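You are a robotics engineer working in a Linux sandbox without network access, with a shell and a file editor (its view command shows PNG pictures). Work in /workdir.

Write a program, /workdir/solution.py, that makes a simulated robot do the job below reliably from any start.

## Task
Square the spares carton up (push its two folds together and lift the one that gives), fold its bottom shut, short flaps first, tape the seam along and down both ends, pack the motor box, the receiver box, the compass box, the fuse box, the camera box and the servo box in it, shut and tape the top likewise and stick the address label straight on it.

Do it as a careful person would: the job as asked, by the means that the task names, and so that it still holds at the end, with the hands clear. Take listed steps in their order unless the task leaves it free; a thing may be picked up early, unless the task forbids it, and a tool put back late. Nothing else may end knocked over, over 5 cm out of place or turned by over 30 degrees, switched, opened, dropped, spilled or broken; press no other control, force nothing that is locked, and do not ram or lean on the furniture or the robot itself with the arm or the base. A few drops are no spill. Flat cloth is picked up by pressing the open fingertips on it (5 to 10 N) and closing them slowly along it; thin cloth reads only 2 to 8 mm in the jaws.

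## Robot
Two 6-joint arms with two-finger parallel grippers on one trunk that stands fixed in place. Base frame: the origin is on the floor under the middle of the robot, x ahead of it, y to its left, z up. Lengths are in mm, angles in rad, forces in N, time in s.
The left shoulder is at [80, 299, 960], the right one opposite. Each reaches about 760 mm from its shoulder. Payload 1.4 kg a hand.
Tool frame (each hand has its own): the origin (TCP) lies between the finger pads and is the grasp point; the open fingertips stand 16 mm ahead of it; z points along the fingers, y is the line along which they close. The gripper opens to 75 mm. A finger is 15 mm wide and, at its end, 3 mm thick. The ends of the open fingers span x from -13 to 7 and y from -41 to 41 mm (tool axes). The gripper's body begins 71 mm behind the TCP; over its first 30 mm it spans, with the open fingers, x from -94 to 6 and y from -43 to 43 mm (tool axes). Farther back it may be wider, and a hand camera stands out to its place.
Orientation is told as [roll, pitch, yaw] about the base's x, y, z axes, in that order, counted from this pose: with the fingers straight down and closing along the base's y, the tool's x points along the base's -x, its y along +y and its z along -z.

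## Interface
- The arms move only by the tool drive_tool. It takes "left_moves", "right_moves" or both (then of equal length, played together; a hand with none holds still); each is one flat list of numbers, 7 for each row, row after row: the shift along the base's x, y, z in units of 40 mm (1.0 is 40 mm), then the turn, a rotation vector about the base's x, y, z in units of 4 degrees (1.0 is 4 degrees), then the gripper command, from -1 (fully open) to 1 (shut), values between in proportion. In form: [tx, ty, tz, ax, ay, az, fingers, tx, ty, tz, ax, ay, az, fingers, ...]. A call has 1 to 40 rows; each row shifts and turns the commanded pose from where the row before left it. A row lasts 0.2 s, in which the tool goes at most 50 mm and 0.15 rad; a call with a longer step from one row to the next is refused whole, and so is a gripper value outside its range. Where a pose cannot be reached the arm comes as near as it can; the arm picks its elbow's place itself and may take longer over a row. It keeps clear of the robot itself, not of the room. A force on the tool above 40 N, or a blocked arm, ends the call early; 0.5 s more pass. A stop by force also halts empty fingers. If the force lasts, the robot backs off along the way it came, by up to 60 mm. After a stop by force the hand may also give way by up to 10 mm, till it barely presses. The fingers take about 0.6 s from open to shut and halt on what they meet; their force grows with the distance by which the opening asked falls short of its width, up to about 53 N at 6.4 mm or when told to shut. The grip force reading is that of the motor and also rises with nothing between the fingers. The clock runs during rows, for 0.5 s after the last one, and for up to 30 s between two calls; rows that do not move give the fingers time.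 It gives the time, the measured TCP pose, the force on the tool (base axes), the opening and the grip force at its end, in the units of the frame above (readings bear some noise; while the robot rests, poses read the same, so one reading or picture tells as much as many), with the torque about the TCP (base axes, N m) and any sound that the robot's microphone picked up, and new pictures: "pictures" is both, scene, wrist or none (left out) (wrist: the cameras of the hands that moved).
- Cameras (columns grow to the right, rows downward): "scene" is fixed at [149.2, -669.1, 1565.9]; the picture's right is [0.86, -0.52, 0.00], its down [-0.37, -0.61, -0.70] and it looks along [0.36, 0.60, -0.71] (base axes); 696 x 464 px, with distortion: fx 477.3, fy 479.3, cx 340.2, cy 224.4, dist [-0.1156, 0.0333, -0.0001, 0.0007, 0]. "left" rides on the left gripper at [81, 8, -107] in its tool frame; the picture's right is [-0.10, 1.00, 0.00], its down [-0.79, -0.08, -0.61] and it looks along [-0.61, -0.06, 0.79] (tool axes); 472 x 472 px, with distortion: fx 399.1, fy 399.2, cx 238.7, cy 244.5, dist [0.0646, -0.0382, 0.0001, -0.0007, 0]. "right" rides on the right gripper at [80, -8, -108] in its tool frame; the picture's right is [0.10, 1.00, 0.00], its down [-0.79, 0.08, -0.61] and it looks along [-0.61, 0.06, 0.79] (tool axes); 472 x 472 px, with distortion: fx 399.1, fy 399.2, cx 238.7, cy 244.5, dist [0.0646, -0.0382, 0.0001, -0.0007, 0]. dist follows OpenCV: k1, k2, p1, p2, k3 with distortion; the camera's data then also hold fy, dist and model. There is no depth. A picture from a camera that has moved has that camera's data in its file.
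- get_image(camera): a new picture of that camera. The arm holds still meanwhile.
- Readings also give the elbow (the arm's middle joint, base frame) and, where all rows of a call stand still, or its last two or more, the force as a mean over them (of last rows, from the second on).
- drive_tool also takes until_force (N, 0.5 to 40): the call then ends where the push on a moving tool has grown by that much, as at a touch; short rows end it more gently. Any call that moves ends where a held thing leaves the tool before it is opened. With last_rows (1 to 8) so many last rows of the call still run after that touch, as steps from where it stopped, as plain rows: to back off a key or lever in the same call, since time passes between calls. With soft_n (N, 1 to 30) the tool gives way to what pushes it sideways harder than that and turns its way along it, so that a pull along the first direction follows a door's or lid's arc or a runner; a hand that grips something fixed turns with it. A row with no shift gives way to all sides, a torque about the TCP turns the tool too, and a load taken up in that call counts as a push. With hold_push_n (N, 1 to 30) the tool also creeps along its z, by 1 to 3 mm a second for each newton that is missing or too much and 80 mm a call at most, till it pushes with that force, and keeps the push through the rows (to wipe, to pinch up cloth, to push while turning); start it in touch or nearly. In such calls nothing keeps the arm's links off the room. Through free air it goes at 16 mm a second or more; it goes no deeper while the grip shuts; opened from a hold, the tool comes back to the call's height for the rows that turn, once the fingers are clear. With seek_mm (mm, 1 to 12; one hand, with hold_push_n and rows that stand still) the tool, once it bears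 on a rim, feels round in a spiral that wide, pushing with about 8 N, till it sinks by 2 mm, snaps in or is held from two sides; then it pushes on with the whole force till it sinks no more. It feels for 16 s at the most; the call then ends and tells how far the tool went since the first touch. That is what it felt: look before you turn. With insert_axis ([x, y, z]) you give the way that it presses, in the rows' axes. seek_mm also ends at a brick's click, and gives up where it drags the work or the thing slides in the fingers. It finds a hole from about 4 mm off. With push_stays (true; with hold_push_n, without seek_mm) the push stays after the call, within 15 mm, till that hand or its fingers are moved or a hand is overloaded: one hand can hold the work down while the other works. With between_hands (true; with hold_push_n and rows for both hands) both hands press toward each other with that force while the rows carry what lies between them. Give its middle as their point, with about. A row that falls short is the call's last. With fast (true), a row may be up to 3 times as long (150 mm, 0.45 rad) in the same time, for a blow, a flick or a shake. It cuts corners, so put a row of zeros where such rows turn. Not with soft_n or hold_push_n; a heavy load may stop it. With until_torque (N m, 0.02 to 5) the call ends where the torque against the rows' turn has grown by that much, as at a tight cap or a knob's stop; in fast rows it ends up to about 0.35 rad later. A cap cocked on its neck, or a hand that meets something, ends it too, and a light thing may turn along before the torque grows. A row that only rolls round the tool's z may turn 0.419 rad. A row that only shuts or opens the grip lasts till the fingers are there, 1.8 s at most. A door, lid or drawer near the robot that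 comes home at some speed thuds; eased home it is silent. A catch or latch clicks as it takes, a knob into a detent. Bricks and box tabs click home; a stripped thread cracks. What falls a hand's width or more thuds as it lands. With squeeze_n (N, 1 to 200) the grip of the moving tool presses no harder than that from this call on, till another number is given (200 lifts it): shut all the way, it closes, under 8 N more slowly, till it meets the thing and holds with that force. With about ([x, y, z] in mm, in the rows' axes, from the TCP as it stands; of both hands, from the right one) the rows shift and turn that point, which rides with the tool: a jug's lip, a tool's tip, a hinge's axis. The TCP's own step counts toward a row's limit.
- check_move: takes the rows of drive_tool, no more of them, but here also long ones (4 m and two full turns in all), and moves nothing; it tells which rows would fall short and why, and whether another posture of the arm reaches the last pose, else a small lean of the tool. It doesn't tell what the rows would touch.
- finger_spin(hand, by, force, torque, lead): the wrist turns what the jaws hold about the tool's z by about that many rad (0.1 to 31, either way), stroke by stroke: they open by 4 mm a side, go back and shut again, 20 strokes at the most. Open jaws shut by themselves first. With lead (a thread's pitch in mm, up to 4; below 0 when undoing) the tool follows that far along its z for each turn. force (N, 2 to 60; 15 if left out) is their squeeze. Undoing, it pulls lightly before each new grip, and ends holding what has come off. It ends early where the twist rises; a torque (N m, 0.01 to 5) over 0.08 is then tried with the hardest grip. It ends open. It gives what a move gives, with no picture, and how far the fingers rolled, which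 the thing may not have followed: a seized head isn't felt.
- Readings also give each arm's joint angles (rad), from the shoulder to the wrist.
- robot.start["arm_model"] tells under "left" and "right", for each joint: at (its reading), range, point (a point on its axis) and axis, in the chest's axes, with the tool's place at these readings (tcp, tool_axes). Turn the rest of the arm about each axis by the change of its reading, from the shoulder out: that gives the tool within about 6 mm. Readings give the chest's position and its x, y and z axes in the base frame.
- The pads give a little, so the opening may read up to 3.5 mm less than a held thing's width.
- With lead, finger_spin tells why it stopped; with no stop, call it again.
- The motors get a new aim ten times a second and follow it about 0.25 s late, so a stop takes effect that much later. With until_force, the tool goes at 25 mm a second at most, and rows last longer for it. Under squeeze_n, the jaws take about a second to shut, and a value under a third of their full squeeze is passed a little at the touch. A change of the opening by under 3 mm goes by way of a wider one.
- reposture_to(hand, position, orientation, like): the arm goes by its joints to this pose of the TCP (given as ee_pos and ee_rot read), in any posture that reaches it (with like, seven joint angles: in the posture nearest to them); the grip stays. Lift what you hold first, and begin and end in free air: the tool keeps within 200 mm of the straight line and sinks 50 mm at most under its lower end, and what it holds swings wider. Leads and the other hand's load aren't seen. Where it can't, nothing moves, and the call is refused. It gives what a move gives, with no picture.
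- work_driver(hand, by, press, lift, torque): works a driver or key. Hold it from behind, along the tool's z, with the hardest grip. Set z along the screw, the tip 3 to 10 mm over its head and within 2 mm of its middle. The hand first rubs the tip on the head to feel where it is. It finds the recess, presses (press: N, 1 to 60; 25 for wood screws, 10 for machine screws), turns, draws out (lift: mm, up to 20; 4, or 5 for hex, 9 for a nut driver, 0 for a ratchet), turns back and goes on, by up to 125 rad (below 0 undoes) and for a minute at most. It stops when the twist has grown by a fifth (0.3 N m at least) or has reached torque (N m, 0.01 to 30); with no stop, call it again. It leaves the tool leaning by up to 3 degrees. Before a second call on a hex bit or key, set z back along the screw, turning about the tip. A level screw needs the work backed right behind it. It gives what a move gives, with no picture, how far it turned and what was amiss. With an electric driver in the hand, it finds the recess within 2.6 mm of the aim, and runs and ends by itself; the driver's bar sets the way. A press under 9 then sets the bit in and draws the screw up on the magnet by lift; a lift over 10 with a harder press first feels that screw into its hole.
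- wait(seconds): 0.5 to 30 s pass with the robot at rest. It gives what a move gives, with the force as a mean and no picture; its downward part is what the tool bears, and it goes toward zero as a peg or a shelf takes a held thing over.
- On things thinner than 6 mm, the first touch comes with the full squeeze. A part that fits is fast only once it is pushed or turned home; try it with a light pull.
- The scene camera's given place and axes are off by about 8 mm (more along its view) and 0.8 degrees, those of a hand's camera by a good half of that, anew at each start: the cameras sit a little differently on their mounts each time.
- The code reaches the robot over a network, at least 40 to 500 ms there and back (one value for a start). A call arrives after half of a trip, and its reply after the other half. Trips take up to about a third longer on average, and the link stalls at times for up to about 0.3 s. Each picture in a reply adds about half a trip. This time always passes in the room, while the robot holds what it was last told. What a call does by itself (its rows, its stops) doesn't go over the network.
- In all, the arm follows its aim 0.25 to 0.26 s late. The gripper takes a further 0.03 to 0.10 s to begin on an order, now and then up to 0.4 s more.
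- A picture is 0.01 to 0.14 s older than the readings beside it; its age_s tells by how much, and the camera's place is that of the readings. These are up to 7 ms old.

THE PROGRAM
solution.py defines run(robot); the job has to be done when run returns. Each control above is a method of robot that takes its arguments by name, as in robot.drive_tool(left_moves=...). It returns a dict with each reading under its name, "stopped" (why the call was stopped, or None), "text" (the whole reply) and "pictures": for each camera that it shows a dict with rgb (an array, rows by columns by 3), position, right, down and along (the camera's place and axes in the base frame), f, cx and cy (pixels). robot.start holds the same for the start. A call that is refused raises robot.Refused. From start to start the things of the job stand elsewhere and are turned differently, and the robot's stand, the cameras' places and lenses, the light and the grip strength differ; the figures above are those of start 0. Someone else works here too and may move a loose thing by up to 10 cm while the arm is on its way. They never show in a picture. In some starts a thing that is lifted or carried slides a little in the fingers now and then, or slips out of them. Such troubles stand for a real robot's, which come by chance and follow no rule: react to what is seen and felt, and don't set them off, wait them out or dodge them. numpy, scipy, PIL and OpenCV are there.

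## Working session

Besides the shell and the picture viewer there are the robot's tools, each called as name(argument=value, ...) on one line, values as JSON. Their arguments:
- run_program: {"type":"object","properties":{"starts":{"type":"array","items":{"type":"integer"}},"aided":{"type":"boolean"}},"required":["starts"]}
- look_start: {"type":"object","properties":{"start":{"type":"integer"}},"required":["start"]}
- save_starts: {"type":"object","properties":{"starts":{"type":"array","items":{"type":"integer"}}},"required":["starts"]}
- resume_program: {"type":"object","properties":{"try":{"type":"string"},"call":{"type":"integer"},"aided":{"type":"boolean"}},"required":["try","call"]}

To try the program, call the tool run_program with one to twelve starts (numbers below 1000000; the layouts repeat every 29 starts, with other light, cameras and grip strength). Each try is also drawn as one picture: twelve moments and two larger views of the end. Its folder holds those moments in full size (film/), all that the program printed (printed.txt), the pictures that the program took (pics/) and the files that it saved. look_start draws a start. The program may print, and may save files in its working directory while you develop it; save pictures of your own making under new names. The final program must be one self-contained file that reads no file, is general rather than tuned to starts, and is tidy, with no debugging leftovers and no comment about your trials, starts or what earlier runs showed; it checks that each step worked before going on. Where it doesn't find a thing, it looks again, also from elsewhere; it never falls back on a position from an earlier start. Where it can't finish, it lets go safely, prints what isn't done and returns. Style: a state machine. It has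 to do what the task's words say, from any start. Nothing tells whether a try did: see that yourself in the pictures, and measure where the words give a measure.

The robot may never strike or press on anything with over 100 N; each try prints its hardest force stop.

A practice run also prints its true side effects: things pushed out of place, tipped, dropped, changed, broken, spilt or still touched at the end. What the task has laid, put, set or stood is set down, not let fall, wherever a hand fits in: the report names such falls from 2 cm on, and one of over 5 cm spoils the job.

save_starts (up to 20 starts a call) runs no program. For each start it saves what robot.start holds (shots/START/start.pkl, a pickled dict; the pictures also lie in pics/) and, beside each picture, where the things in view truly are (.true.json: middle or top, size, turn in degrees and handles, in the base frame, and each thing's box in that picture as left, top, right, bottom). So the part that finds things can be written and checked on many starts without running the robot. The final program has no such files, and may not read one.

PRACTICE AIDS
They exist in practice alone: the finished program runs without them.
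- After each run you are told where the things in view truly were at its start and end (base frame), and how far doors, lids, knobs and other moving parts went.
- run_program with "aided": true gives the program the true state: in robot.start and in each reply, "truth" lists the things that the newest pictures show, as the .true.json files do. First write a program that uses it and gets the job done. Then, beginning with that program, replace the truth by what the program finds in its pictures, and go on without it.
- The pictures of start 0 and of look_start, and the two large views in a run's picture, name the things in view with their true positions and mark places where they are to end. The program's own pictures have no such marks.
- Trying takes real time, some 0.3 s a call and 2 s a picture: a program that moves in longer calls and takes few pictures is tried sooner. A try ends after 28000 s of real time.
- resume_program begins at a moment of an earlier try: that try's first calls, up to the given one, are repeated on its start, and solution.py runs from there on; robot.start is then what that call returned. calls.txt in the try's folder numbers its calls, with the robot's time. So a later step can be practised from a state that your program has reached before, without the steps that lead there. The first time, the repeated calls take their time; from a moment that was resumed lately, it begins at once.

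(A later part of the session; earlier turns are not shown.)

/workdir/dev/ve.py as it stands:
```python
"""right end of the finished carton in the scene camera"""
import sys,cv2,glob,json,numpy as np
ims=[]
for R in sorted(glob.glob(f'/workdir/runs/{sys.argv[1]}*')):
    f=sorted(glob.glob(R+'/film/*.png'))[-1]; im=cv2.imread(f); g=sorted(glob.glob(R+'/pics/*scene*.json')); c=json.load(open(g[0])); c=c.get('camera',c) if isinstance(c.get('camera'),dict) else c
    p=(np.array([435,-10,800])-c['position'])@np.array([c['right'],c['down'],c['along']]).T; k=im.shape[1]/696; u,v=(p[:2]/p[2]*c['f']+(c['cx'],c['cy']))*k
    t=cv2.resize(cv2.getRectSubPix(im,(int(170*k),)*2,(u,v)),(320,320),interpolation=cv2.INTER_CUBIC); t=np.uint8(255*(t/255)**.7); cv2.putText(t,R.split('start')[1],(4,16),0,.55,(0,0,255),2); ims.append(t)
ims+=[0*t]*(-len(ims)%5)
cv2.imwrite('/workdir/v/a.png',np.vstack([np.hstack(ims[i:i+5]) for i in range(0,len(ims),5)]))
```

run_program(starts=[242,243,244,245,246,247,248,249,250,259])

```text
start 242: the program ran to its end; ended at 1270 s after 576 calls; force stops 0; side effects: none; picture: runs/093_start242/film.png
truly, at the start (base frame, mm): spares carton middle [454.0, 188.0, 742.0], turned -99.0 degrees; motor box middle [496.0, 417.0, 759.0], turned 139.0 degrees; spares carton inside top [410.0, 194.0, 823.0], turned -99.0 degrees; receiver box middle [373.0, 515.0, 752.0], turned -72.0 degrees; compass box middle [631.0, 140.0, 754.0], turned 4.0 degrees; fuse box middle [616.0, 417.0, 753.0], turned -108.0 degrees; camera box middle [294.0, 386.0, 758.0], turned 146.0 degrees; servo box middle [489.0, 516.0, 754.0], turned 79.0 degrees; address label middle [543.0, -393.0, 815.0], turned -88.0 degrees; spares carton back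 bottom flap middle [339.0, 43.0, 751.0], turned to 0.0 degrees (shut 90.0, open 0.0); spares carton right bottom flap middle [339.0, 13.0, 745.0], turned to -0.0 degrees (shut 90.0, open 0.0); spares carton back wall middle [430.0, 29.0, 751.0], turned to 178.0 degrees (shut 90.0, open 0.0); spares carton right wall middle [425.0, -1.0, 745.0], turned to 2.0 degrees (shut 90.0, open 0.0); spares carton front bottom flap middle [363.0, 201.0, 742.0], turned to 0.0 degrees (shut 90.0, open 0.0); spares carton left bottom flap middle [372.0, 230.0, 748.0], turned to 0.0 degrees (shut 90.0, open 0.0); spares carton back top flap middle [520.0, 16.0, 751.0], turned to 0.0 degrees (shut 90.0, open 0.0)
truly, at the end (base frame, mm): spares carton middle [520.0, 24.0, 792.0], turned -96.0 degrees; address label middle [408.0, 15.0, 845.0], turned -6.0 degrees; red tape gun middle [449.0, -222.0, 769.0], turned 10.0 degrees; label feeder middle [569.0, -392.0, 777.0], turned -88.0 degrees; spares carton left wall middle [449.0, 140.0, 792.0], turned to 87.7 degrees (shut 90.0, open 0.0); spares carton left top flap middle [447.0, 100.0, 836.0], turned to 95.0 degrees (shut 90.0, open 0.0); spares carton right wall middle [428.0, -83.0, 792.0], turned to 87.7 degrees (shut 90.0, open 0.0); spares carton back top flap middle [398.0, 30.0, 843.0], turned to 90.2 degrees (shut 90.0, open 0.0); spares carton right top flap middle [430.0, -42.0, 835.0], turned to 95.8 degrees (shut 90.0, open 0.0); spares carton back wall middle [357.0, 33.0, 792.0], turned to 92.3 degrees (shut 90.0, open 0.0)
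truly, parts that move: spares carton back bottom flap turns from 90 (shut) to 0 (open) degrees: 0 at the start, 0 to 90.5 on the way, 90 at the end; spares carton right bottom flap turns from 90 (shut) to 0 (open) degrees: -0 at the start, -0 to 172 on the way, 89.7 at the end; spares carton back wall turns from 90 (shut) to 0 (open) degrees: 178 at the start, 45 to 178 on the way, 92.3 at the end; spares carton right wall turns from 90 (shut) to 0 (open) degrees: 2 at the start, 2 to 135 on the way, 87.7 at the end; spares carton front bottom flap turns from 90 (shut) to 0 (open) degrees: 0 at the start, 0 to 90.4 on the way, 90 at the end; spares carton left bottom flap turns from 90 (shut) to 0 (open) degrees: 0 at the start, 0 to 172 on the way, 89.8 at the end; spares carton back top flap turns from 90 (shut) to 0 (open) degrees: 0 at the start, 0 to 90.4 on the way, 90.2 at the end; spares carton left wall turns from 90 (shut) to 0 (open) degrees: 2 at the start, 2 to 135 on the way, 87.7 at the end

start 243: the program ran to its end; ended at 1081 s after 592 calls; force stops 0; side effects: none; picture: runs/093_start243/film.png
truly, at the start (base frame, mm): spares carton middle [488.0, 155.0, 742.0], turned -90.0 degrees; motor box middle [469.0, 342.0, 759.0], turned 169.0 degrees; spares carton inside top [443.0, 155.0, 823.0], turned -90.0 degrees; receiver box middle [561.0, 350.0, 752.0], turned 129.0 degrees; compass box middle [661.0, 206.0, 754.0], turned 66.0 degrees; fuse box middle [648.0, 340.0, 753.0], turned 51.0 degrees; camera box middle [560.0, 538.0, 758.0], turned 141.0 degrees; servo box middle [481.0, 447.0, 754.0], turned -62.0 degrees; address label middle [573.0, -380.0, 815.0], turned -90.0 degrees; spares carton back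 bottom flap middle [397.0, -5.0, 751.0], turned to 0.0 degrees (shut 90.0, open 0.0); spares carton right bottom flap middle [401.0, -35.0, 745.0], turned to -0.0 degrees (shut 90.0, open 0.0); spares carton front bottom flap middle [397.0, 155.0, 742.0], turned to 0.0 degrees (shut 90.0, open 0.0); spares carton back wall middle [488.0, -5.0, 751.0], turned to 178.0 degrees (shut 90.0, open 0.0); spares carton left bottom flap middle [401.0, 185.0, 748.0], turned to 0.0 degrees (shut 90.0, open 0.0); spares carton left wall middle [488.0, 185.0, 748.0], turned to 2.0 degrees (shut 90.0, open 0.0); spares carton back top flap middle [579.0, -5.0, 751.0], turned to 0.0 degrees (shut 90.0, open 0.0)
truly, at the end (base frame, mm): spares carton middle [534.0, 21.0, 792.0], turned -104.0 degrees; address label middle [417.0, 28.0, 846.0], turned -14.0 degrees; red tape gun middle [501.0, -220.0, 769.0], turned 10.0 degrees; label feeder middle [599.0, -380.0, 777.0], turned -90.0 degrees; spares carton left wall middle [480.0, 146.0, 792.0], turned to 87.7 degrees (shut 90.0, open 0.0); spares carton left top flap middle [472.0, 106.0, 836.0], turned to 94.4 degrees (shut 90.0, open 0.0); spares carton right wall middle [428.0, -72.0, 792.0], turned to 87.7 degrees (shut 90.0, open 0.0); spares carton back top flap middle [413.0, 44.0, 843.0], turned to 90.2 degrees (shut 90.0, open 0.0); spares carton back wall middle [374.0, 53.0, 792.0], turned to 92.3 degrees (shut 90.0, open 0.0); spares carton right top flap middle [436.0, -32.0, 836.0], turned to 94.9 degrees (shut 90.0, open 0.0)
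truly, parts that move: spares carton back bottom flap turns from 90 (shut) to 0 (open) degrees: 0 at the start, 0 to 90.4 on the way, 90 at the end; spares carton right bottom flap turns from 90 (shut) to 0 (open) degrees: -0 at the start, -0 to 172 on the way, 89.7 at the end; spares carton front bottom flap turns from 90 (shut) to 0 (open) degrees: 0 at the start, 0 to 90.4 on the way, 90 at the end; spares carton back wall turns from 90 (shut) to 0 (open) degrees: 178 at the start, 45 to 178 on the way, 92.3 at the end; spares carton left bottom flap turns from 90 (shut) to 0 (open) degrees: 0 at the start, 0 to 172 on the way, 89.7 at the end; spares carton left wall turns from 90 (shut) to 0 (open) degrees: 2 at the start, 2 to 135 on the way, 87.7 at the end; spares carton back top flap turns from 90 (shut) to 0 (open) degrees: 0 at the start, -0.2 to 90.4 on the way, 90.2 at the end; spares carton left top flap turns from 90 (shut) to 0 (open) degrees: 0 at the start, -113.9 to 172 on the way, 94.4 at the end

start 244: the program ran to its end; ended at 1066 s after 581 calls; force stops 0; side effects: none; picture: runs/093_start244/film.png
truly, at the start (base frame, mm): spares carton middle [514.0, 153.0, 742.0], turned -102.0 degrees; motor box middle [547.0, 407.0, 759.0], turned 29.0 degrees; spares carton inside top [470.0, 162.0, 823.0], turned -102.0 degrees; receiver box middle [464.0, 452.0, 752.0], turned -100.0 degrees; compass box middle [501.0, 323.0, 754.0], turned 129.0 degrees; fuse box middle [712.0, 104.0, 753.0], turned 114.0 degrees; camera box middle [700.0, 355.0, 758.0], turned -82.0 degrees; servo box middle [630.0, 488.0, 754.0], turned -67.0 degrees; address label middle [629.0, -458.0, 815.0], turned -110.0 degrees; spares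 carton back bottom flap middle [392.0, 16.0, 751.0], turned to 0.0 degrees (shut 90.0, open 0.0); spares carton right bottom flap middle [389.0, -15.0, 745.0], turned to -0.0 degrees (shut 90.0, open 0.0); spares carton left bottom flap middle [434.0, 201.0, 748.0], turned to 0.0 degrees (shut 90.0, open 0.0); spares carton front bottom flap middle [424.0, 172.0, 742.0], turned to 0.0 degrees (shut 90.0, open 0.0); spares carton back wall middle [481.0, -3.0, 751.0], turned to 178.0 degrees (shut 90.0, open 0.0); spares carton right wall middle [475.0, -33.0, 745.0], turned to 2.0 degrees (shut 90.0, open 0.0); spares carton left wall middle [520.0, 183.0, 748.0], turned to 2.0 degrees (shut 90.0, open 0.0)
truly, at the end (base frame, mm): spares carton middle [537.0, 29.0, 792.0], turned -90.0 degrees; address label middle [428.0, 11.0, 845.0], turned 0.0 degrees; spares carton left wall middle [455.0, 138.0, 792.0], turned to 87.6 degrees (shut 90.0, open 0.0); spares carton left top flap middle [456.0, 97.0, 836.0], turned to 93.9 degrees (shut 90.0, open 0.0); red tape gun middle [553.0, -270.0, 769.0], turned 10.0 degrees; spares carton right wall middle [455.0, -86.0, 792.0], turned to 87.6 degrees (shut 90.0, open 0.0); spares carton back top flap middle [414.0, 23.0, 843.0], turned to 90.2 degrees (shut 90.0, open 0.0); spares carton right top flap middle [453.0, -45.0, 837.0], turned to 93.5 degrees (shut 90.0, open 0.0); label feeder middle [653.0, -467.0, 777.0], turned -110.0 degrees; spares carton back wall middle [373.0, 23.0, 792.0], turned to 92.4 degrees (shut 90.0, open 0.0)
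truly, parts that move: spares carton back bottom flap turns from 90 (shut) to 0 (open) degrees: 0 at the start, -1.5 to 90.4 on the way, 90 at the end; spares carton right bottom flap turns from 90 (shut) to 0 (open) degrees: -0 at the start, -0 to 172 on the way, 89.8 at the end; spares carton left bottom flap turns from 90 (shut) to 0 (open) degrees: 0 at the start, 0 to 172 on the way, 89.8 at the end; spares carton front bottom flap turns from 90 (shut) to 0 (open) degrees: 0 at the start, -1.5 to 90.4 on the way, 90 at the end; spares carton back wall turns from 90 (shut) to 0 (open) degrees: 178 at the start, 45 to 178 on the way, 92.4 at the end; spares carton right wall turns from 90 (shut) to 0 (open) degrees: 2 at the start, 2 to 135 on the way, 87.6 at the end; spares carton left wall turns from 90 (shut) to 0 (open) degrees: 2 at the start, 2 to 135 on the way, 87.6 at the end; spares carton left top flap turns from 90 (shut) to 0 (open) degrees: 0 at the start, -110.2 to 172 on the way, 93.9 at the end

start 245: the program ran to its end; ended at 1207 s after 596 calls; force stops 0; side effects: none; picture: runs/093_start245/film.png
truly, at the start (base frame, mm): spares carton middle [388.0, 55.0, 742.0], turned -90.0 degrees; motor box middle [482.0, 271.0, 759.0], turned 174.0 degrees; receiver box middle [401.0, 418.0, 752.0], turned 80.0 degrees; compass box middle [283.0, 333.0, 754.0], turned 94.0 degrees; fuse box middle [575.0, 170.0, 753.0], turned -13.0 degrees; camera box middle [575.0, 35.0, 758.0], turned -144.0 degrees; servo box middle [490.0, 413.0, 754.0], turned -66.0 degrees; spares carton back bottom flap middle [297.0, -105.0, 751.0], turned to 0.0 degrees (shut 90.0, open 0.0); spares carton front bottom flap middle [297.0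, 55.0, 742.0], turned to 0.0 degrees (shut 90.0, open 0.0); spares carton left bottom flap middle [301.0, 85.0, 748.0], turned to 0.0 degrees (shut 90.0, open 0.0); spares carton back wall middle [388.0, -105.0, 751.0], turned to 178.0 degrees (shut 90.0, open 0.0); spares carton left wall middle [388.0, 85.0, 748.0], turned to 2.0 degrees (shut 90.0, open 0.0); spares carton back top flap middle [479.0, -105.0, 751.0], turned to 0.0 degrees (shut 90.0, open 0.0); spares carton front top flap middle [479.0, 55.0, 742.0], turned to 0.0 degrees (shut 90.0, open 0.0); spares carton left top flap middle [475.0, 85.0, 748.0], turned to 0.0 degrees (shut 90.0, open 0.0); red tape gun middle [402.0, -321.0, 769.0], turned 10.0 degrees
truly, at the end (base frame, mm): spares carton middle [526.0, 27.0, 792.0], turned -101.0 degrees; address label middle [410.0, 30.0, 845.0], turned -12.0 degrees; red tape gun middle [400.0, -321.0, 769.0], turned 9.0 degrees; label feeder middle [499.0, -480.0, 777.0], turned -90.0 degrees; spares carton left wall middle [466.0, 149.0, 792.0], turned to 87.7 degrees (shut 90.0, open 0.0); spares carton left top flap middle [460.0, 109.0, 836.0], turned to 95.0 degrees (shut 90.0, open 0.0); spares carton back top flap middle [404.0, 44.0, 843.0], turned to 90.2 degrees (shut 90.0, open 0.0); spares carton back wall middle [364.0, 52.0, 792.0], turned to 92.3 degrees (shut 90.0, open 0.0); spares carton right wall middle [423.0, -70.0, 792.0], turned to 87.7 degrees (shut 90.0, open 0.0); spares carton right top flap middle [430.0, -30.0, 835.0], turned to 95.3 degrees (shut 90.0, open 0.0)
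truly, parts that move: spares carton back bottom flap turns from 90 (shut) to 0 (open) degrees: 0 at the start, -0.3 to 90.4 on the way, 90 at the end; spares carton front bottom flap turns from 90 (shut) to 0 (open) degrees: 0 at the start, 0 to 90.4 on the way, 90 at the end; spares carton left bottom flap turns from 90 (shut) to 0 (open) degrees: 0 at the start, 0 to 172 on the way, 89.8 at the end; spares carton back wall turns from 90 (shut) to 0 (open) degrees: 178 at the start, 45 to 178 on the way, 92.3 at the end; spares carton left wall turns from 90 (shut) to 0 (open) degrees: 2 at the start, 2 to 135 on the way, 87.7 at the end; spares carton back top flap turns from 90 (shut) to 0 (open) degrees: 0 at the start, 0 to 90.4 on the way, 90.2 at the end; spares carton front top flap turns from 90 (shut) to 0 (open) degrees: 0 at the start, 0 to 90.4 on the way, 90.3 at the end; spares carton left top flap turns from 90 (shut) to 0 (open) degrees: 0 at the start, -114.4 to 172 on the way, 95 at the end

start 246: the program ran to its end; ended at 1262 s after 664 calls; force stops 0; side effects: none; picture: runs/093_start246/film.png
truly, at the start (base frame, mm): spares carton middle [388.0, 82.0, 742.0], turned -100.0 degrees; motor box middle [289.0, 247.0, 759.0], turned 22.0 degrees; spares carton inside top [344.0, 90.0, 823.0], turned -100.0 degrees; receiver box middle [377.0, 482.0, 752.0], turned 98.0 degrees; compass box middle [436.0, 308.0, 754.0], turned -144.0 degrees; fuse box middle [344.0, 348.0, 753.0], turned 164.0 degrees; camera box middle [574.0, 257.0, 758.0], turned -140.0 degrees; servo box middle [486.0, 475.0, 754.0], turned -32.0 degrees; address label middle [432.0, -447.0, 815.0], turned -88.0 degrees; spares carton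 back bottom flap middle [271.0, -60.0, 751.0], turned to 0.0 degrees (shut 90.0, open 0.0); spares carton back wall middle [361.0, -75.0, 751.0], turned to 178.0 degrees (shut 90.0, open 0.0); spares carton front bottom flap middle [298.0, 97.0, 742.0], turned to 0.0 degrees (shut 90.0, open 0.0); spares carton left bottom flap middle [307.0, 126.0, 748.0], turned to 0.0 degrees (shut 90.0, open 0.0); spares carton left wall middle [393.0, 112.0, 748.0], turned to 2.0 degrees (shut 90.0, open 0.0); spares carton back top flap middle [451.0, -91.0, 751.0], turned to 0.0 degrees (shut 90.0, open 0.0); spares carton front top flap middle [478.0, 67.0, 742.0], turned to 0.0 degrees (shut 90.0, open 0.0)
truly, at the end (base frame, mm): spares carton middle [520.0, 15.0, 792.0], turned -106.0 degrees; address label middle [410.0, 28.0, 845.0], turned -17.0 degrees; label feeder middle [458.0, -446.0, 777.0], turned -88.0 degrees; red tape gun middle [403.0, -272.0, 769.0], turned 9.0 degrees; spares carton left wall middle [472.0, 142.0, 792.0], turned to 87.6 degrees (shut 90.0, open 0.0); spares carton left top flap middle [462.0, 103.0, 836.0], turned to 94.8 degrees (shut 90.0, open 0.0); spares carton right wall middle [409.0, -73.0, 792.0], turned to 87.6 degrees (shut 90.0, open 0.0); spares carton back top flap middle [400.0, 43.0, 843.0], turned to 90.2 degrees (shut 90.0, open 0.0); spares carton back wall middle [361.0, 54.0, 792.0], turned to 92.4 degrees (shut 90.0, open 0.0); spares carton right top flap middle [419.0, -34.0, 836.0], turned to 95.1 degrees (shut 90.0, open 0.0)
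truly, parts that move: spares carton back bottom flap turns from 90 (shut) to 0 (open) degrees: 0 at the start, -1.5 to 90.4 on the way, 90 at the end; spares carton back wall turns from 90 (shut) to 0 (open) degrees: 178 at the start, 45 to 178 on the way, 92.4 at the end; spares carton front bottom flap turns from 90 (shut) to 0 (open) degrees: 0 at the start, -1.5 to 90.4 on the way, 90 at the end; spares carton left bottom flap turns from 90 (shut) to 0 (open) degrees: 0 at the start, -0.1 to 167.9 on the way, 89.7 at the end; spares carton left wall turns from 90 (shut) to 0 (open) degrees: 2 at the start, 2 to 135 on the way, 87.6 at the end; spares carton back top flap turns from 90 (shut) to 0 (open) degrees: 0 at the start, 0 to 90.4 on the way, 90.2 at the end; spares carton front top flap turns from 90 (shut) to 0 (open) degrees: 0 at the start, 0 to 90.4 on the way, 90.3 at the end; spares carton left top flap turns from 90 (shut) to 0 (open) degrees: 0 at the start, -112.6 to 172 on the way, 94.8 at the end
clear_boxes: the compass is not squarely in the jaws
pack: a move ended early: stopped in row 11 (left hand): the held thing left the tool; the commanded pose is now the measured one

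start 247: the program ran to its end; ended at 1147 s after 589 calls; force stops 0; side effects: none; picture: runs/093_start247/film.png
truly, at the start (base frame, mm): spares carton middle [431.0, 83.0, 742.0], turned -106.0 degrees; motor box middle [283.0, 259.0, 759.0], turned 149.0 degrees; spares carton inside top [388.0, 95.0, 823.0], turned -106.0 degrees; receiver box middle [453.0, 293.0, 752.0], turned -73.0 degrees; compass box middle [368.0, 317.0, 754.0], turned 54.0 degrees; fuse box middle [360.0, 486.0, 753.0], turned -89.0 degrees; camera box middle [589.0, 234.0, 758.0], turned 50.0 degrees; servo box middle [565.0, 358.0, 754.0], turned -114.0 degrees; address label middle [512.0, -509.0, 815.0], turned -92.0 degrees; spares carton back bottom flap middle [299.0, -45.0, 751.0], turned to 0.0 degrees (shut 90.0, open 0.0); spares carton right bottom flap middle [294.0, -76.0, 745.0], turned to -0.0 degrees (shut 90.0, open 0.0); spares carton back wall middle [387.0, -71.0, 751.0], turned to 178.0 degrees (shut 90.0, open 0.0); spares carton left bottom flap middle [355.0, 136.0, 748.0], turned to 0.0 degrees (shut 90.0, open 0.0); spares carton front bottom flap middle [343.0, 108.0, 742.0], turned to 0.0 degrees (shut 90.0, open 0.0); spares carton right wall middle [378.0, -100.0, 745.0], turned to 2.0 degrees (shut 90.0, open 0.0); spares carton left wall middle [439.0, 112.0, 748.0], turned to 2.0 degrees (shut 90.0, open 0.0)
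truly, at the end (base frame, mm): spares carton middle [532.0, 24.0, 792.0], turned -97.0 degrees; address label middle [417.0, 19.0, 845.0], turned -7.0 degrees; red tape gun middle [451.0, -322.0, 769.0], turned 9.0 degrees; label feeder middle [538.0, -510.0, 777.0], turned -92.0 degrees; spares carton left wall middle [463.0, 141.0, 792.0], turned to 87.6 degrees (shut 90.0, open 0.0); spares carton left top flap middle [460.0, 101.0, 836.0], turned to 94.6 degrees (shut 90.0, open 0.0); spares carton back top flap middle [409.0, 32.0, 843.0], turned to 90.2 degrees (shut 90.0, open 0.0); spares carton right wall middle [438.0, -81.0, 792.0], turned to 87.6 degrees (shut 90.0, open 0.0); spares carton back wall middle [369.0, 37.0, 792.0], turned to 92.4 degrees (shut 90.0, open 0.0); spares carton right top flap middle [441.0, -40.0, 838.0], turned to 92.3 degrees (shut 90.0, open 0.0)
truly, parts that move: spares carton back bottom flap turns from 90 (shut) to 0 (open) degrees: 0 at the start, 0 to 90.4 on the way, 90 at the end; spares carton right bottom flap turns from 90 (shut) to 0 (open) degrees: -0 at the start, -0 to 172 on the way, 89.7 at the end; spares carton back wall turns from 90 (shut) to 0 (open) degrees: 178 at the start, 45 to 178 on the way, 92.4 at the end; spares carton left bottom flap turns from 90 (shut) to 0 (open) degrees: 0 at the start, 0 to 172 on the way, 89.8 at the end; spares carton front bottom flap turns from 90 (shut) to 0 (open) degrees: 0 at the start, 0 to 90.5 on the way, 90.2 at the end; spares carton right wall turns from 90 (shut) to 0 (open) degrees: 2 at the start, 2 to 135 on the way, 87.6 at the end; spares carton left wall turns from 90 (shut) to 0 (open) degrees: 2 at the start, 2 to 135 on the way, 87.6 at the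 end; spares carton left top flap turns from 90 (shut) to 0 (open) degrees: 0 at the start, -114.1 to 172 on the way, 94.6 at the end

start 248: the program ran to its end; ended at 1045 s after 603 calls; force stops 0; side effects: none; picture: runs/093_start248/film.png
truly, at the start (base frame, mm): spares carton middle [478.0, 4.0, 742.0], turned -91.0 degrees; motor box middle [453.0, 282.0, 759.0], turned -61.0 degrees; spares carton inside top [434.0, 4.0, 823.0], turned -91.0 degrees; receiver box middle [367.0, 335.0, 752.0], turned 23.0 degrees; compass box middle [697.0, 340.0, 754.0], turned -107.0 degrees; fuse box middle [541.0, 243.0, 753.0], turned 46.0 degrees; camera box middle [484.0, 429.0, 758.0], turned 114.0 degrees; servo box middle [647.0, 205.0, 754.0], turned -122.0 degrees; address label middle [483.0, -576.0, 815.0], turned -93.0 degrees; spares carton back bottom flap middle [385.0, -155.0, 751.0], turned to 0.0 degrees (shut 90.0, open 0.0); spares carton front bottom flap middle [387.0, 5.0, 742.0], turned to 0.0 degrees (shut 90.0, open 0.0); spares carton right bottom flap middle [388.0, -185.0, 745.0], turned to -0.0 degrees (shut 90.0, open 0.0); spares carton left bottom flap middle [391.0, 35.0, 748.0], turned to 0.0 degrees (shut 90.0, open 0.0); spares carton back wall middle [476.0, -156.0, 751.0], turned to 178.0 degrees (shut 90.0, open 0.0); spares carton right wall middle [476.0, -187.0, 745.0], turned to 2.0 degrees (shut 90.0, open 0.0); spares carton left wall middle [479.0, 34.0, 748.0], turned to 2.0 degrees (shut 90.0, open 0.0)
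truly, at the end (base frame, mm): spares carton middle [530.0, 28.0, 792.0], turned -96.0 degrees; address label middle [419.0, 18.0, 845.0], turned -5.0 degrees; red tape gun middle [504.0, -369.0, 769.0], turned 10.0 degrees; label feeder middle [509.0, -578.0, 777.0], turned -93.0 degrees; spares carton left wall middle [460.0, 145.0, 792.0], turned to 87.7 degrees (shut 90.0, open 0.0); spares carton left top flap middle [458.0, 105.0, 836.0], turned to 94.0 degrees (shut 90.0, open 0.0); spares carton back top flap middle [407.0, 35.0, 843.0], turned to 90.2 degrees (shut 90.0, open 0.0); spares carton right wall middle [436.0, -77.0, 792.0], turned to 87.7 degrees (shut 90.0, open 0.0); spares carton back wall middle [367.0, 40.0, 792.0], turned to 92.3 degrees (shut 90.0, open 0.0); spares carton right top flap middle [439.0, -37.0, 837.0], turned to 92.6 degrees (shut 90.0, open 0.0)
truly, parts that move: spares carton back bottom flap turns from 90 (shut) to 0 (open) degrees: 0 at the start, -1.1 to 90.4 on the way, 90 at the end; spares carton front bottom flap turns from 90 (shut) to 0 (open) degrees: 0 at the start, -1.5 to 90.5 on the way, 90 at the end; spares carton right bottom flap turns from 90 (shut) to 0 (open) degrees: -0 at the start, -0 to 172 on the way, 89.8 at the end; spares carton left bottom flap turns from 90 (shut) to 0 (open) degrees: 0 at the start, 0 to 172 on the way, 89.8 at the end; spares carton back wall turns from 90 (shut) to 0 (open) degrees: 178 at the start, 45 to 178 on the way, 92.3 at the end; spares carton right wall turns from 90 (shut) to 0 (open) degrees: 2 at the start, 2 to 135 on the way, 87.7 at the end; spares carton left wall turns from 90 (shut) to 0 (open) degrees: 2 at the start, 2 to 135 on the way, 87.7 at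 the end; spares carton left top flap turns from 90 (shut) to 0 (open) degrees: 0 at the start, -113.8 to 172 on the way, 94 at the end

start 249: the program ran to its end; ended at 1047 s after 588 calls; force stops 0; side effects: none; picture: runs/093_start249/film.png
truly, at the start (base frame, mm): spares carton middle [398.0, 206.0, 742.0], turned -67.0 degrees; motor box middle [344.0, 455.0, 759.0], turned 1.0 degrees; spares carton inside top [357.0, 188.0, 823.0], turned -67.0 degrees; receiver box middle [267.0, 528.0, 752.0], turned 140.0 degrees; compass box middle [512.0, 532.0, 754.0], turned -45.0 degrees; fuse box middle [422.0, 396.0, 753.0], turned 7.0 degrees; camera box middle [569.0, 263.0, 758.0], turned -133.0 degrees; servo box middle [595.0, 365.0, 754.0], turned -16.0 degrees; address label middle [387.0, -388.0, 815.0], turned -86.0 degrees; spares carton back bottom flap middle [376.0, 23.0, 751.0], turned to 0.0 degrees (shut 90.0, open 0.0); spares carton front bottom flap middle [314.0, 170.0, 742.0], turned to 0.0 degrees (shut 90.0, open 0.0); spares carton left bottom flap middle [306.0, 200.0, 748.0], turned to 0.0 degrees (shut 90.0, open 0.0); spares carton left wall middle [386.0, 233.0, 748.0], turned to 2.0 degrees (shut 90.0, open 0.0); spares carton back wall middle [460.0, 58.0, 751.0], turned to 178.0 degrees (shut 90.0, open 0.0); spares carton left top flap middle [467.0, 267.0, 748.0], turned to 0.0 degrees (shut 90.0, open 0.0); spares carton front top flap middle [482.0, 241.0, 742.0], turned to 0.0 degrees (shut 90.0, open 0.0)
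truly, at the end (base frame, mm): spares carton middle [533.0, 6.0, 792.0], turned -106.0 degrees; address label middle [416.0, 20.0, 846.0], turned -15.0 degrees; label feeder middle [413.0, -386.0, 777.0], turned -86.0 degrees; red tape gun middle [401.0, -223.0, 769.0], turned 10.0 degrees; spares carton left wall middle [484.0, 134.0, 792.0], turned to 88.1 degrees (shut 90.0, open 0.0); spares carton left top flap middle [474.0, 94.0, 836.0], turned to 93.8 degrees (shut 90.0, open 0.0); spares carton right wall middle [424.0, -82.0, 792.0], turned to 88.1 degrees (shut 90.0, open 0.0); spares carton back top flap middle [413.0, 34.0, 843.0], turned to 90.2 degrees (shut 90.0, open 0.0); spares carton back wall middle [374.0, 45.0, 792.0], turned to 91.9 degrees (shut 90.0, open 0.0); spares carton right top flap middle [433.0, -42.0, 837.0], turned to 93.4 degrees (shut 90.0, open 0.0)
truly, parts that move: spares carton back bottom flap turns from 90 (shut) to 0 (open) degrees: 0 at the start, -0.4 to 90.5 on the way, 90 at the end; spares carton front bottom flap turns from 90 (shut) to 0 (open) degrees: 0 at the start, 0 to 90.5 on the way, 90 at the end; spares carton left bottom flap turns from 90 (shut) to 0 (open) degrees: 0 at the start, 0 to 172 on the way, 89.7 at the end; spares carton left wall turns from 90 (shut) to 0 (open) degrees: 2 at the start, 2 to 135 on the way, 88.1 at the end; spares carton back wall turns from 90 (shut) to 0 (open) degrees: 178 at the start, 45 to 178 on the way, 91.9 at the end; spares carton left top flap turns from 90 (shut) to 0 (open) degrees: 0 at the start, -113.2 to 172 on the way, 93.8 at the end; spares carton front top flap turns from 90 (shut) to 0 (open) degrees: 0 at the start, 0 to 90.4 on the way, 90.3 at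 the end; spares carton back top flap turns from 90 (shut) to 0 (open) degrees: 0 at the start, -0.4 to 90.4 on the way, 90.2 at the end

start 250: the program ran to its end; ended at 1101 s after 621 calls; force stops 0; side effects: none; picture: runs/093_start250/film.png
truly, at the start (base frame, mm): spares carton middle [449.0, 7.0, 742.0], turned -79.0 degrees; motor box middle [567.0, 178.0, 759.0], turned -46.0 degrees; spares carton inside top [406.0, -1.0, 823.0], turned -79.0 degrees; receiver box middle [579.0, 368.0, 752.0], turned -130.0 degrees; compass box middle [369.0, 176.0, 754.0], turned -71.0 degrees; fuse box middle [451.0, 269.0, 753.0], turned 109.0 degrees; camera box middle [370.0, 287.0, 758.0], turned 43.0 degrees; servo box middle [656.0, 233.0, 754.0], turned -177.0 degrees; address label middle [458.0, -548.0, 815.0], turned -99.0 degrees; spares carton back bottom flap middle [389.0, -167.0, 751.0], turned to 0.0 degrees (shut 90.0, open 0.0); spares carton front bottom flap middle [360.0, -10.0, 742.0], turned to 0.0 degrees (shut 90.0, open 0.0); spares carton right bottom flap middle [399.0, -196.0, 745.0], turned to -0.0 degrees (shut 90.0, open 0.0); spares carton left bottom flap middle [358.0, 20.0, 748.0], turned to 0.0 degrees (shut 90.0, open 0.0); spares carton back wall middle [479.0, -150.0, 751.0], turned to 178.0 degrees (shut 90.0, open 0.0); spares carton right wall middle [485.0, -180.0, 745.0], turned to 2.0 degrees (shut 90.0, open 0.0); spares carton left wall middle [444.0, 37.0, 748.0], turned to 2.0 degrees (shut 90.0, open 0.0)
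truly, at the end (base frame, mm): spares carton middle [530.0, 15.0, 792.0], turned -102.0 degrees; address label middle [417.0, 19.0, 845.0], turned -12.0 degrees; red tape gun middle [498.0, -371.0, 769.0], turned 10.0 degrees; label feeder middle [484.0, -552.0, 777.0], turned -99.0 degrees; spares carton left wall middle [472.0, 138.0, 792.0], turned to 87.7 degrees (shut 90.0, open 0.0); spares carton left top flap middle [465.0, 98.0, 836.0], turned to 94.1 degrees (shut 90.0, open 0.0); spares carton right wall middle [427.0, -81.0, 792.0], turned to 87.7 degrees (shut 90.0, open 0.0); spares carton back top flap middle [409.0, 34.0, 843.0], turned to 90.2 degrees (shut 90.0, open 0.0); spares carton back wall middle [369.0, 42.0, 792.0], turned to 92.3 degrees (shut 90.0, open 0.0); spares carton right top flap middle [434.0, -41.0, 836.0], turned to 94.5 degrees (shut 90.0, open 0.0)
truly, parts that move: spares carton back bottom flap turns from 90 (shut) to 0 (open) degrees: 0 at the start, 0 to 90.4 on the way, 90 at the end; spares carton front bottom flap turns from 90 (shut) to 0 (open) degrees: 0 at the start, 0 to 90.4 on the way, 90 at the end; spares carton right bottom flap turns from 90 (shut) to 0 (open) degrees: -0 at the start, -0 to 172 on the way, 89.7 at the end; spares carton left bottom flap turns from 90 (shut) to 0 (open) degrees: 0 at the start, 0 to 172 on the way, 89.8 at the end; spares carton back wall turns from 90 (shut) to 0 (open) degrees: 178 at the start, 45 to 178 on the way, 92.3 at the end; spares carton right wall turns from 90 (shut) to 0 (open) degrees: 2 at the start, 2 to 135 on the way, 87.7 at the end; spares carton left wall turns from 90 (shut) to 0 (open) degrees: 2 at the start, 2 to 135 on the way, 87.7 at the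 end; spares carton left top flap turns from 90 (shut) to 0 (open) degrees: 0 at the start, -114 to 172 on the way, 94.1 at the end

start 259: the program ran to its end; ended at 1165 s after 588 calls; force stops 0; side effects: none; picture: runs/093_start259/film.png
truly, at the start (base frame, mm): spares carton middle [467.0, 146.0, 742.0], turned -67.0 degrees; motor box middle [657.0, 297.0, 759.0], turned 73.0 degrees; spares carton inside top [426.0, 128.0, 823.0], turned -67.0 degrees; receiver box middle [471.0, 574.0, 752.0], turned -64.0 degrees; compass box middle [740.0, 381.0, 754.0], turned 3.0 degrees; fuse box middle [434.0, 389.0, 753.0], turned -83.0 degrees; camera box middle [568.0, 532.0, 758.0], turned -78.0 degrees; servo box middle [537.0, 355.0, 754.0], turned -1.0 degrees; address label middle [524.0, -401.0, 815.0], turned -78.0 degrees; spares carton back bottom flap middle [447.0, -37.0, 751.0], turned to 0.0 degrees (shut 90.0, open 0.0); spares carton front bottom flap middle [383.0, 110.0, 742.0], turned to 0.0 degrees (shut 90.0, open 0.0); spares carton left bottom flap middle [375.0, 139.0, 748.0], turned to 0.0 degrees (shut 90.0, open 0.0); spares carton right bottom flap middle [462.0, -63.0, 745.0], turned to -0.0 degrees (shut 90.0, open 0.0); spares carton back wall middle [530.0, -1.0, 751.0], turned to 178.0 degrees (shut 90.0, open 0.0); spares carton left wall middle [455.0, 174.0, 748.0], turned to 2.0 degrees (shut 90.0, open 0.0); spares carton left top flap middle [535.0, 208.0, 748.0], turned to 0.0 degrees (shut 90.0, open 0.0)
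truly, at the end (base frame, mm): spares carton middle [526.0, 26.0, 792.0], turned -89.0 degrees; address label middle [409.0, 5.0, 845.0], turned 1.0 degrees; label feeder middle [549.0, -395.0, 777.0], turned -78.0 degrees; spares carton left wall middle [443.0, 134.0, 792.0], turned to 87.9 degrees (shut 90.0, open 0.0); spares carton left top flap middle [445.0, 93.0, 836.0], turned to 94.0 degrees (shut 90.0, open 0.0); spares carton right wall middle [445.0, -90.0, 792.0], turned to 87.9 degrees (shut 90.0, open 0.0); red tape gun middle [550.0, -219.0, 769.0], turned 10.0 degrees; spares carton back top flap middle [403.0, 19.0, 843.0], turned to 90.2 degrees (shut 90.0, open 0.0); spares carton right top flap middle [444.0, -49.0, 836.0], turned to 94.4 degrees (shut 90.0, open 0.0); spares carton back wall middle [362.0, 19.0, 792.0], turned to 92.1 degrees (shut 90.0, open 0.0)
truly, parts that move: spares carton back bottom flap turns from 90 (shut) to 0 (open) degrees: 0 at the start, -0.5 to 90.5 on the way, 90 at the end; spares carton front bottom flap turns from 90 (shut) to 0 (open) degrees: 0 at the start, -1.5 to 90.5 on the way, 90.1 at the end; spares carton left bottom flap turns from 90 (shut) to 0 (open) degrees: 0 at the start, 0 to 172 on the way, 89.8 at the end; spares carton right bottom flap turns from 90 (shut) to 0 (open) degrees: -0 at the start, -0 to 172 on the way, 89.7 at the end; spares carton back wall turns from 90 (shut) to 0 (open) degrees: 178 at the start, 45 to 178 on the way, 92.1 at the end; spares carton left wall turns from 90 (shut) to 0 (open) degrees: 2 at the start, 2 to 135 on the way, 87.9 at the end; spares carton left top flap turns from 90 (shut) to 0 (open) degrees: 0 at the start, -111.5 to 172 on the way,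 94 at the end; spares carton front top flap turns from 90 (shut) to 0 (open) degrees: 0 at the start, 0 to 90.4 on the way, 90.3 at the end
```

```bash
cd /workdir && cmp solution.py solution_093.py && echo same; H=190 python3 dev/vf.py 093_start{242,243,244,245,246,247,248,249,250,259}; cp v/a.png v/f.png; python3 dev/ve.py 093; cp v/a.png v/e.png; wc solution.py
```

```text
same
  2077  13914 115835 solution.py
```

View /workdir/v/f.png

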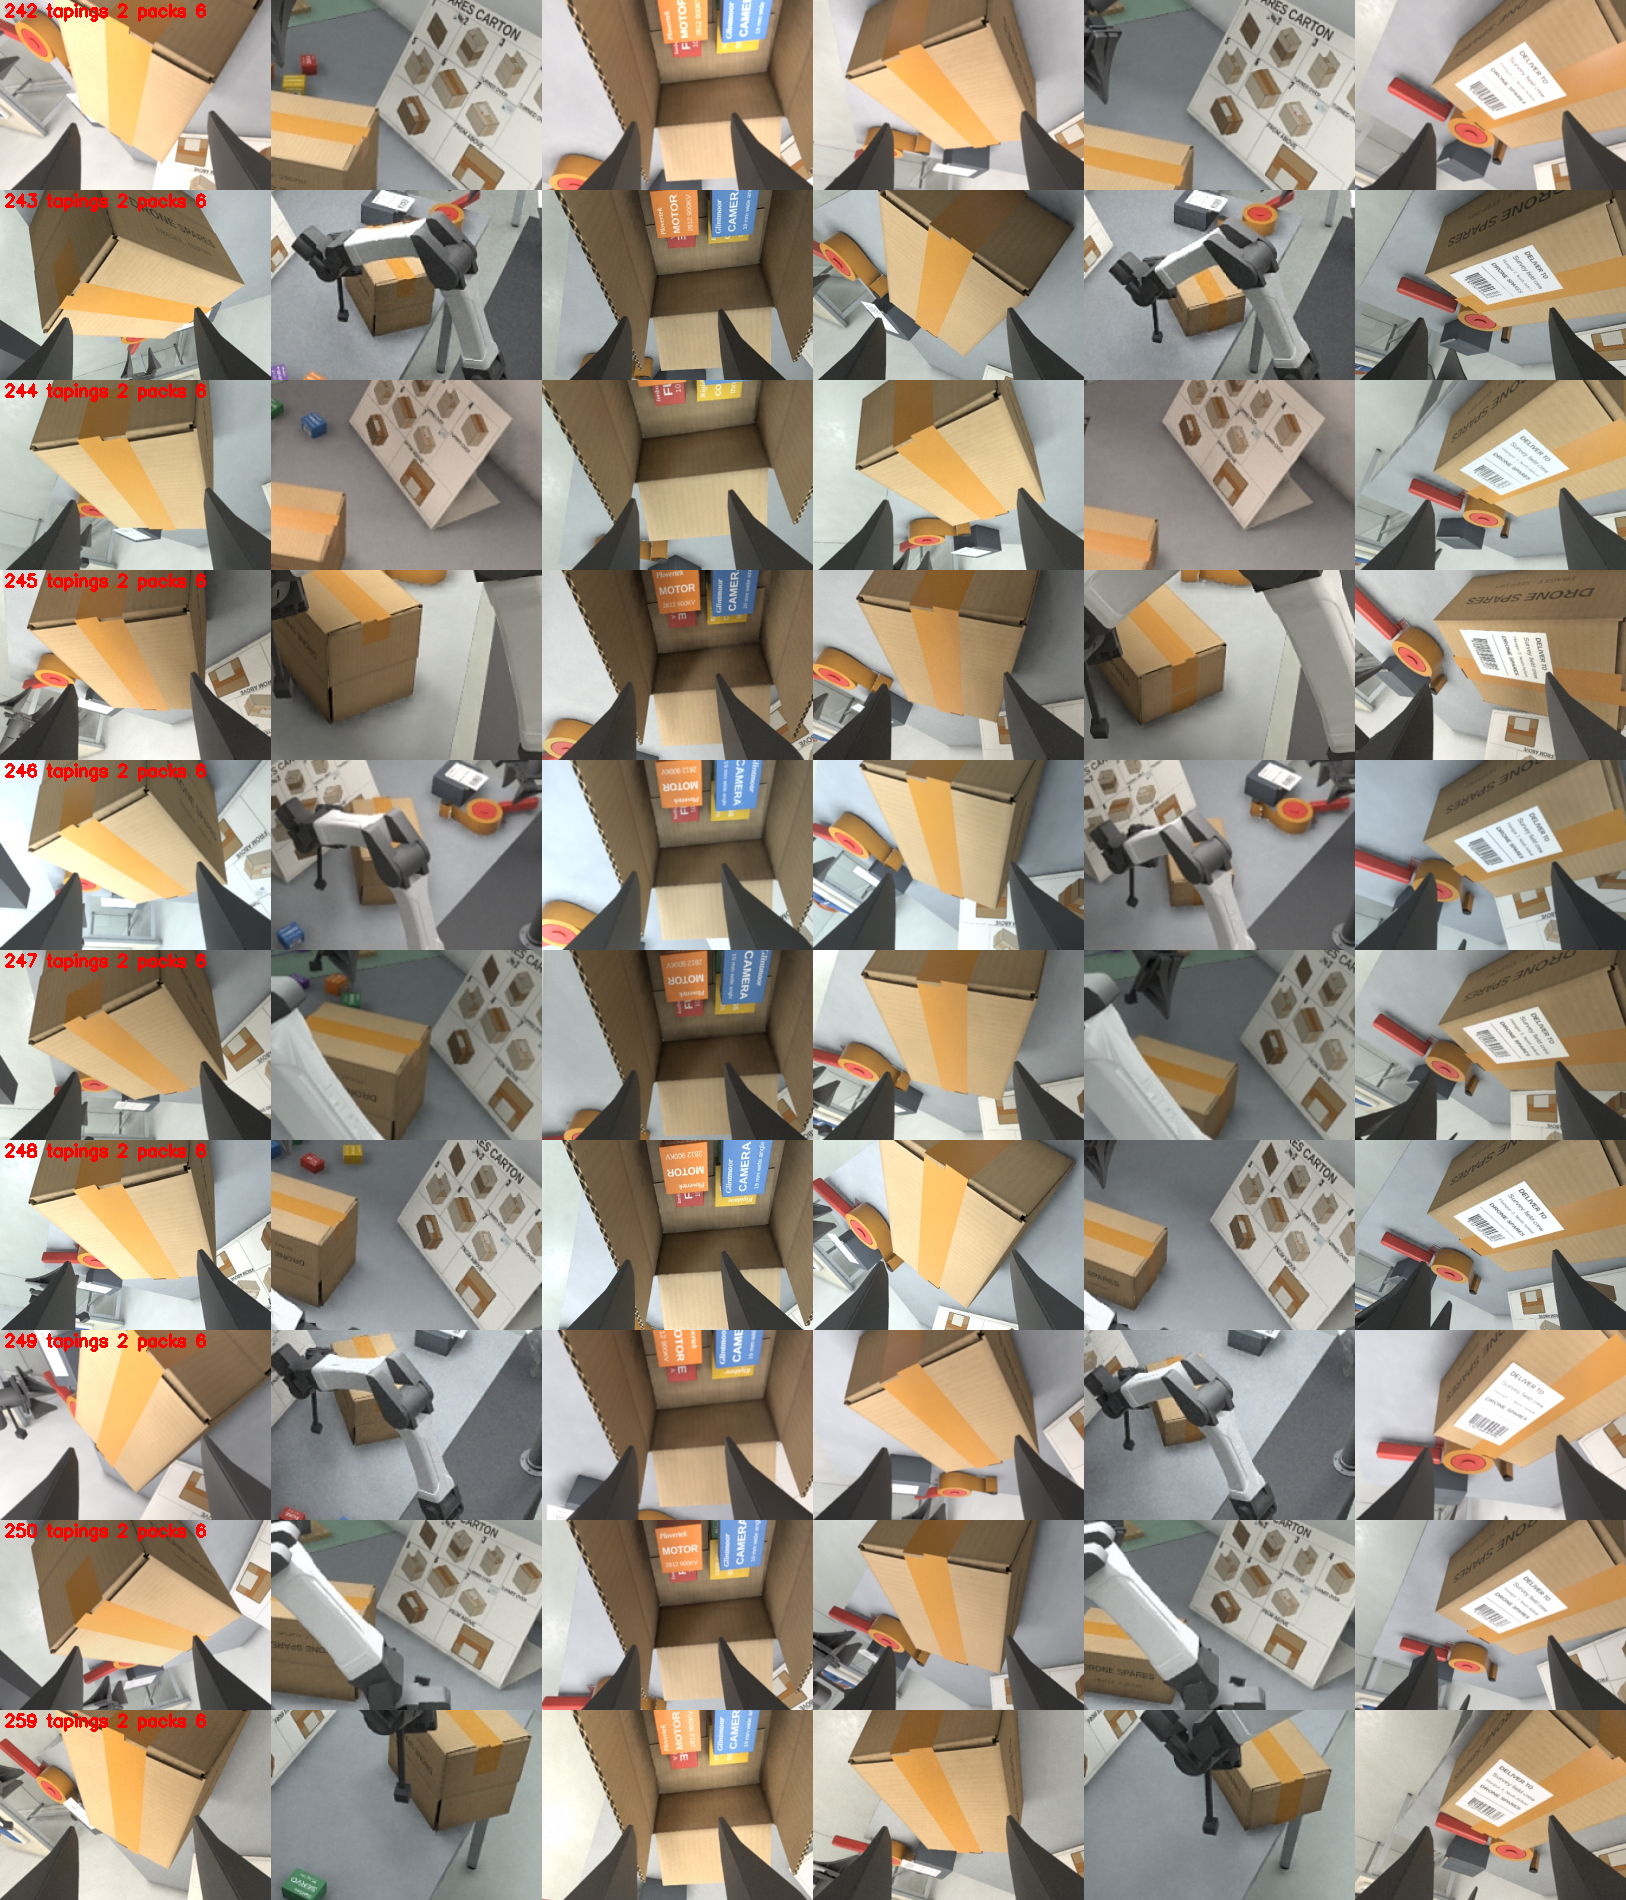

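View /workdir/v/e.png

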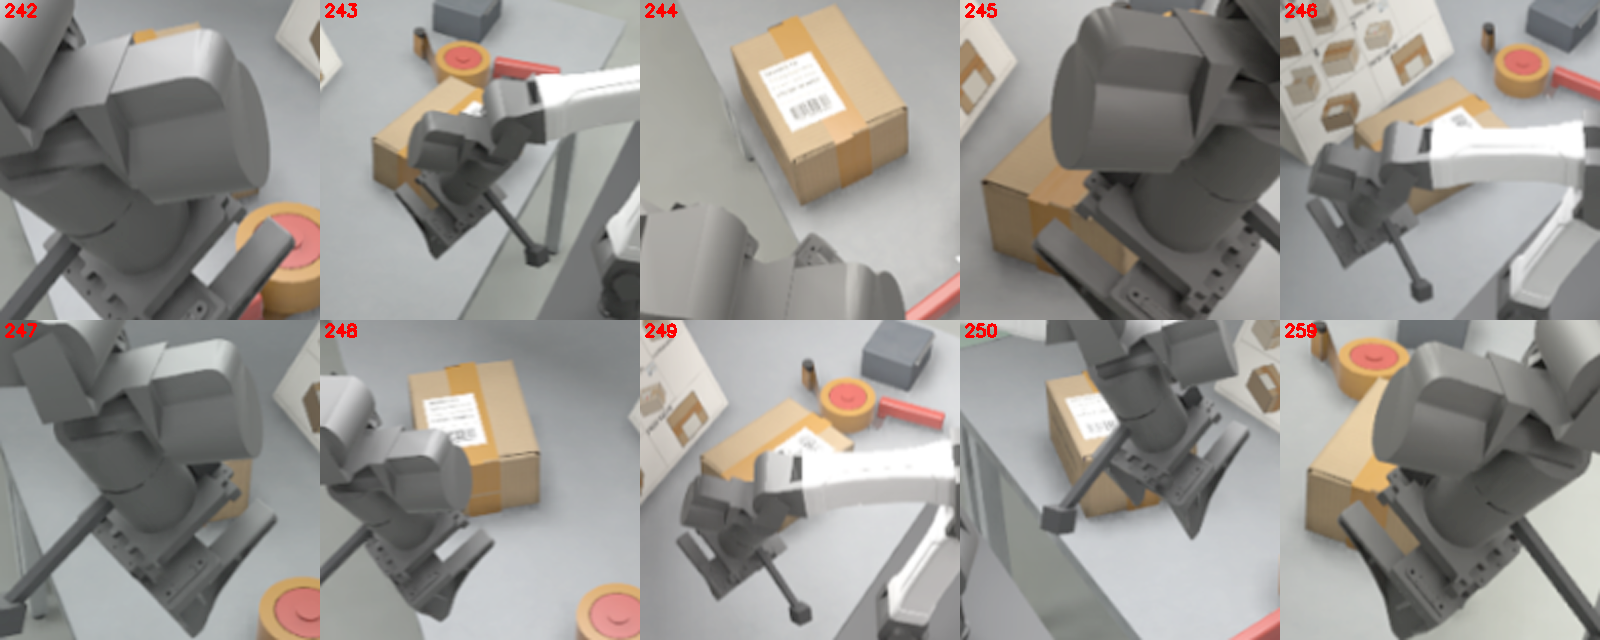

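```bash
cd /workdir && ls runs/093_start244 runs/093_start246; cat runs/093_start244/printed.txt | tail -40; echo ------; cat runs/093_start246/printed.txt | tail -40
```

```text
runs/093_start244:
calls.txt
film
film.png
pics
printed.txt
solution.py

runs/093_start246:
calls.txt
film
film.png
pics
printed.txt
solution.py
------
clear_boxes: the compass is not squarely in the jaws
pack: a move ended early: stopped in row 11 (left hand): the held thing left the tool; the commanded pose is now the measured one
```

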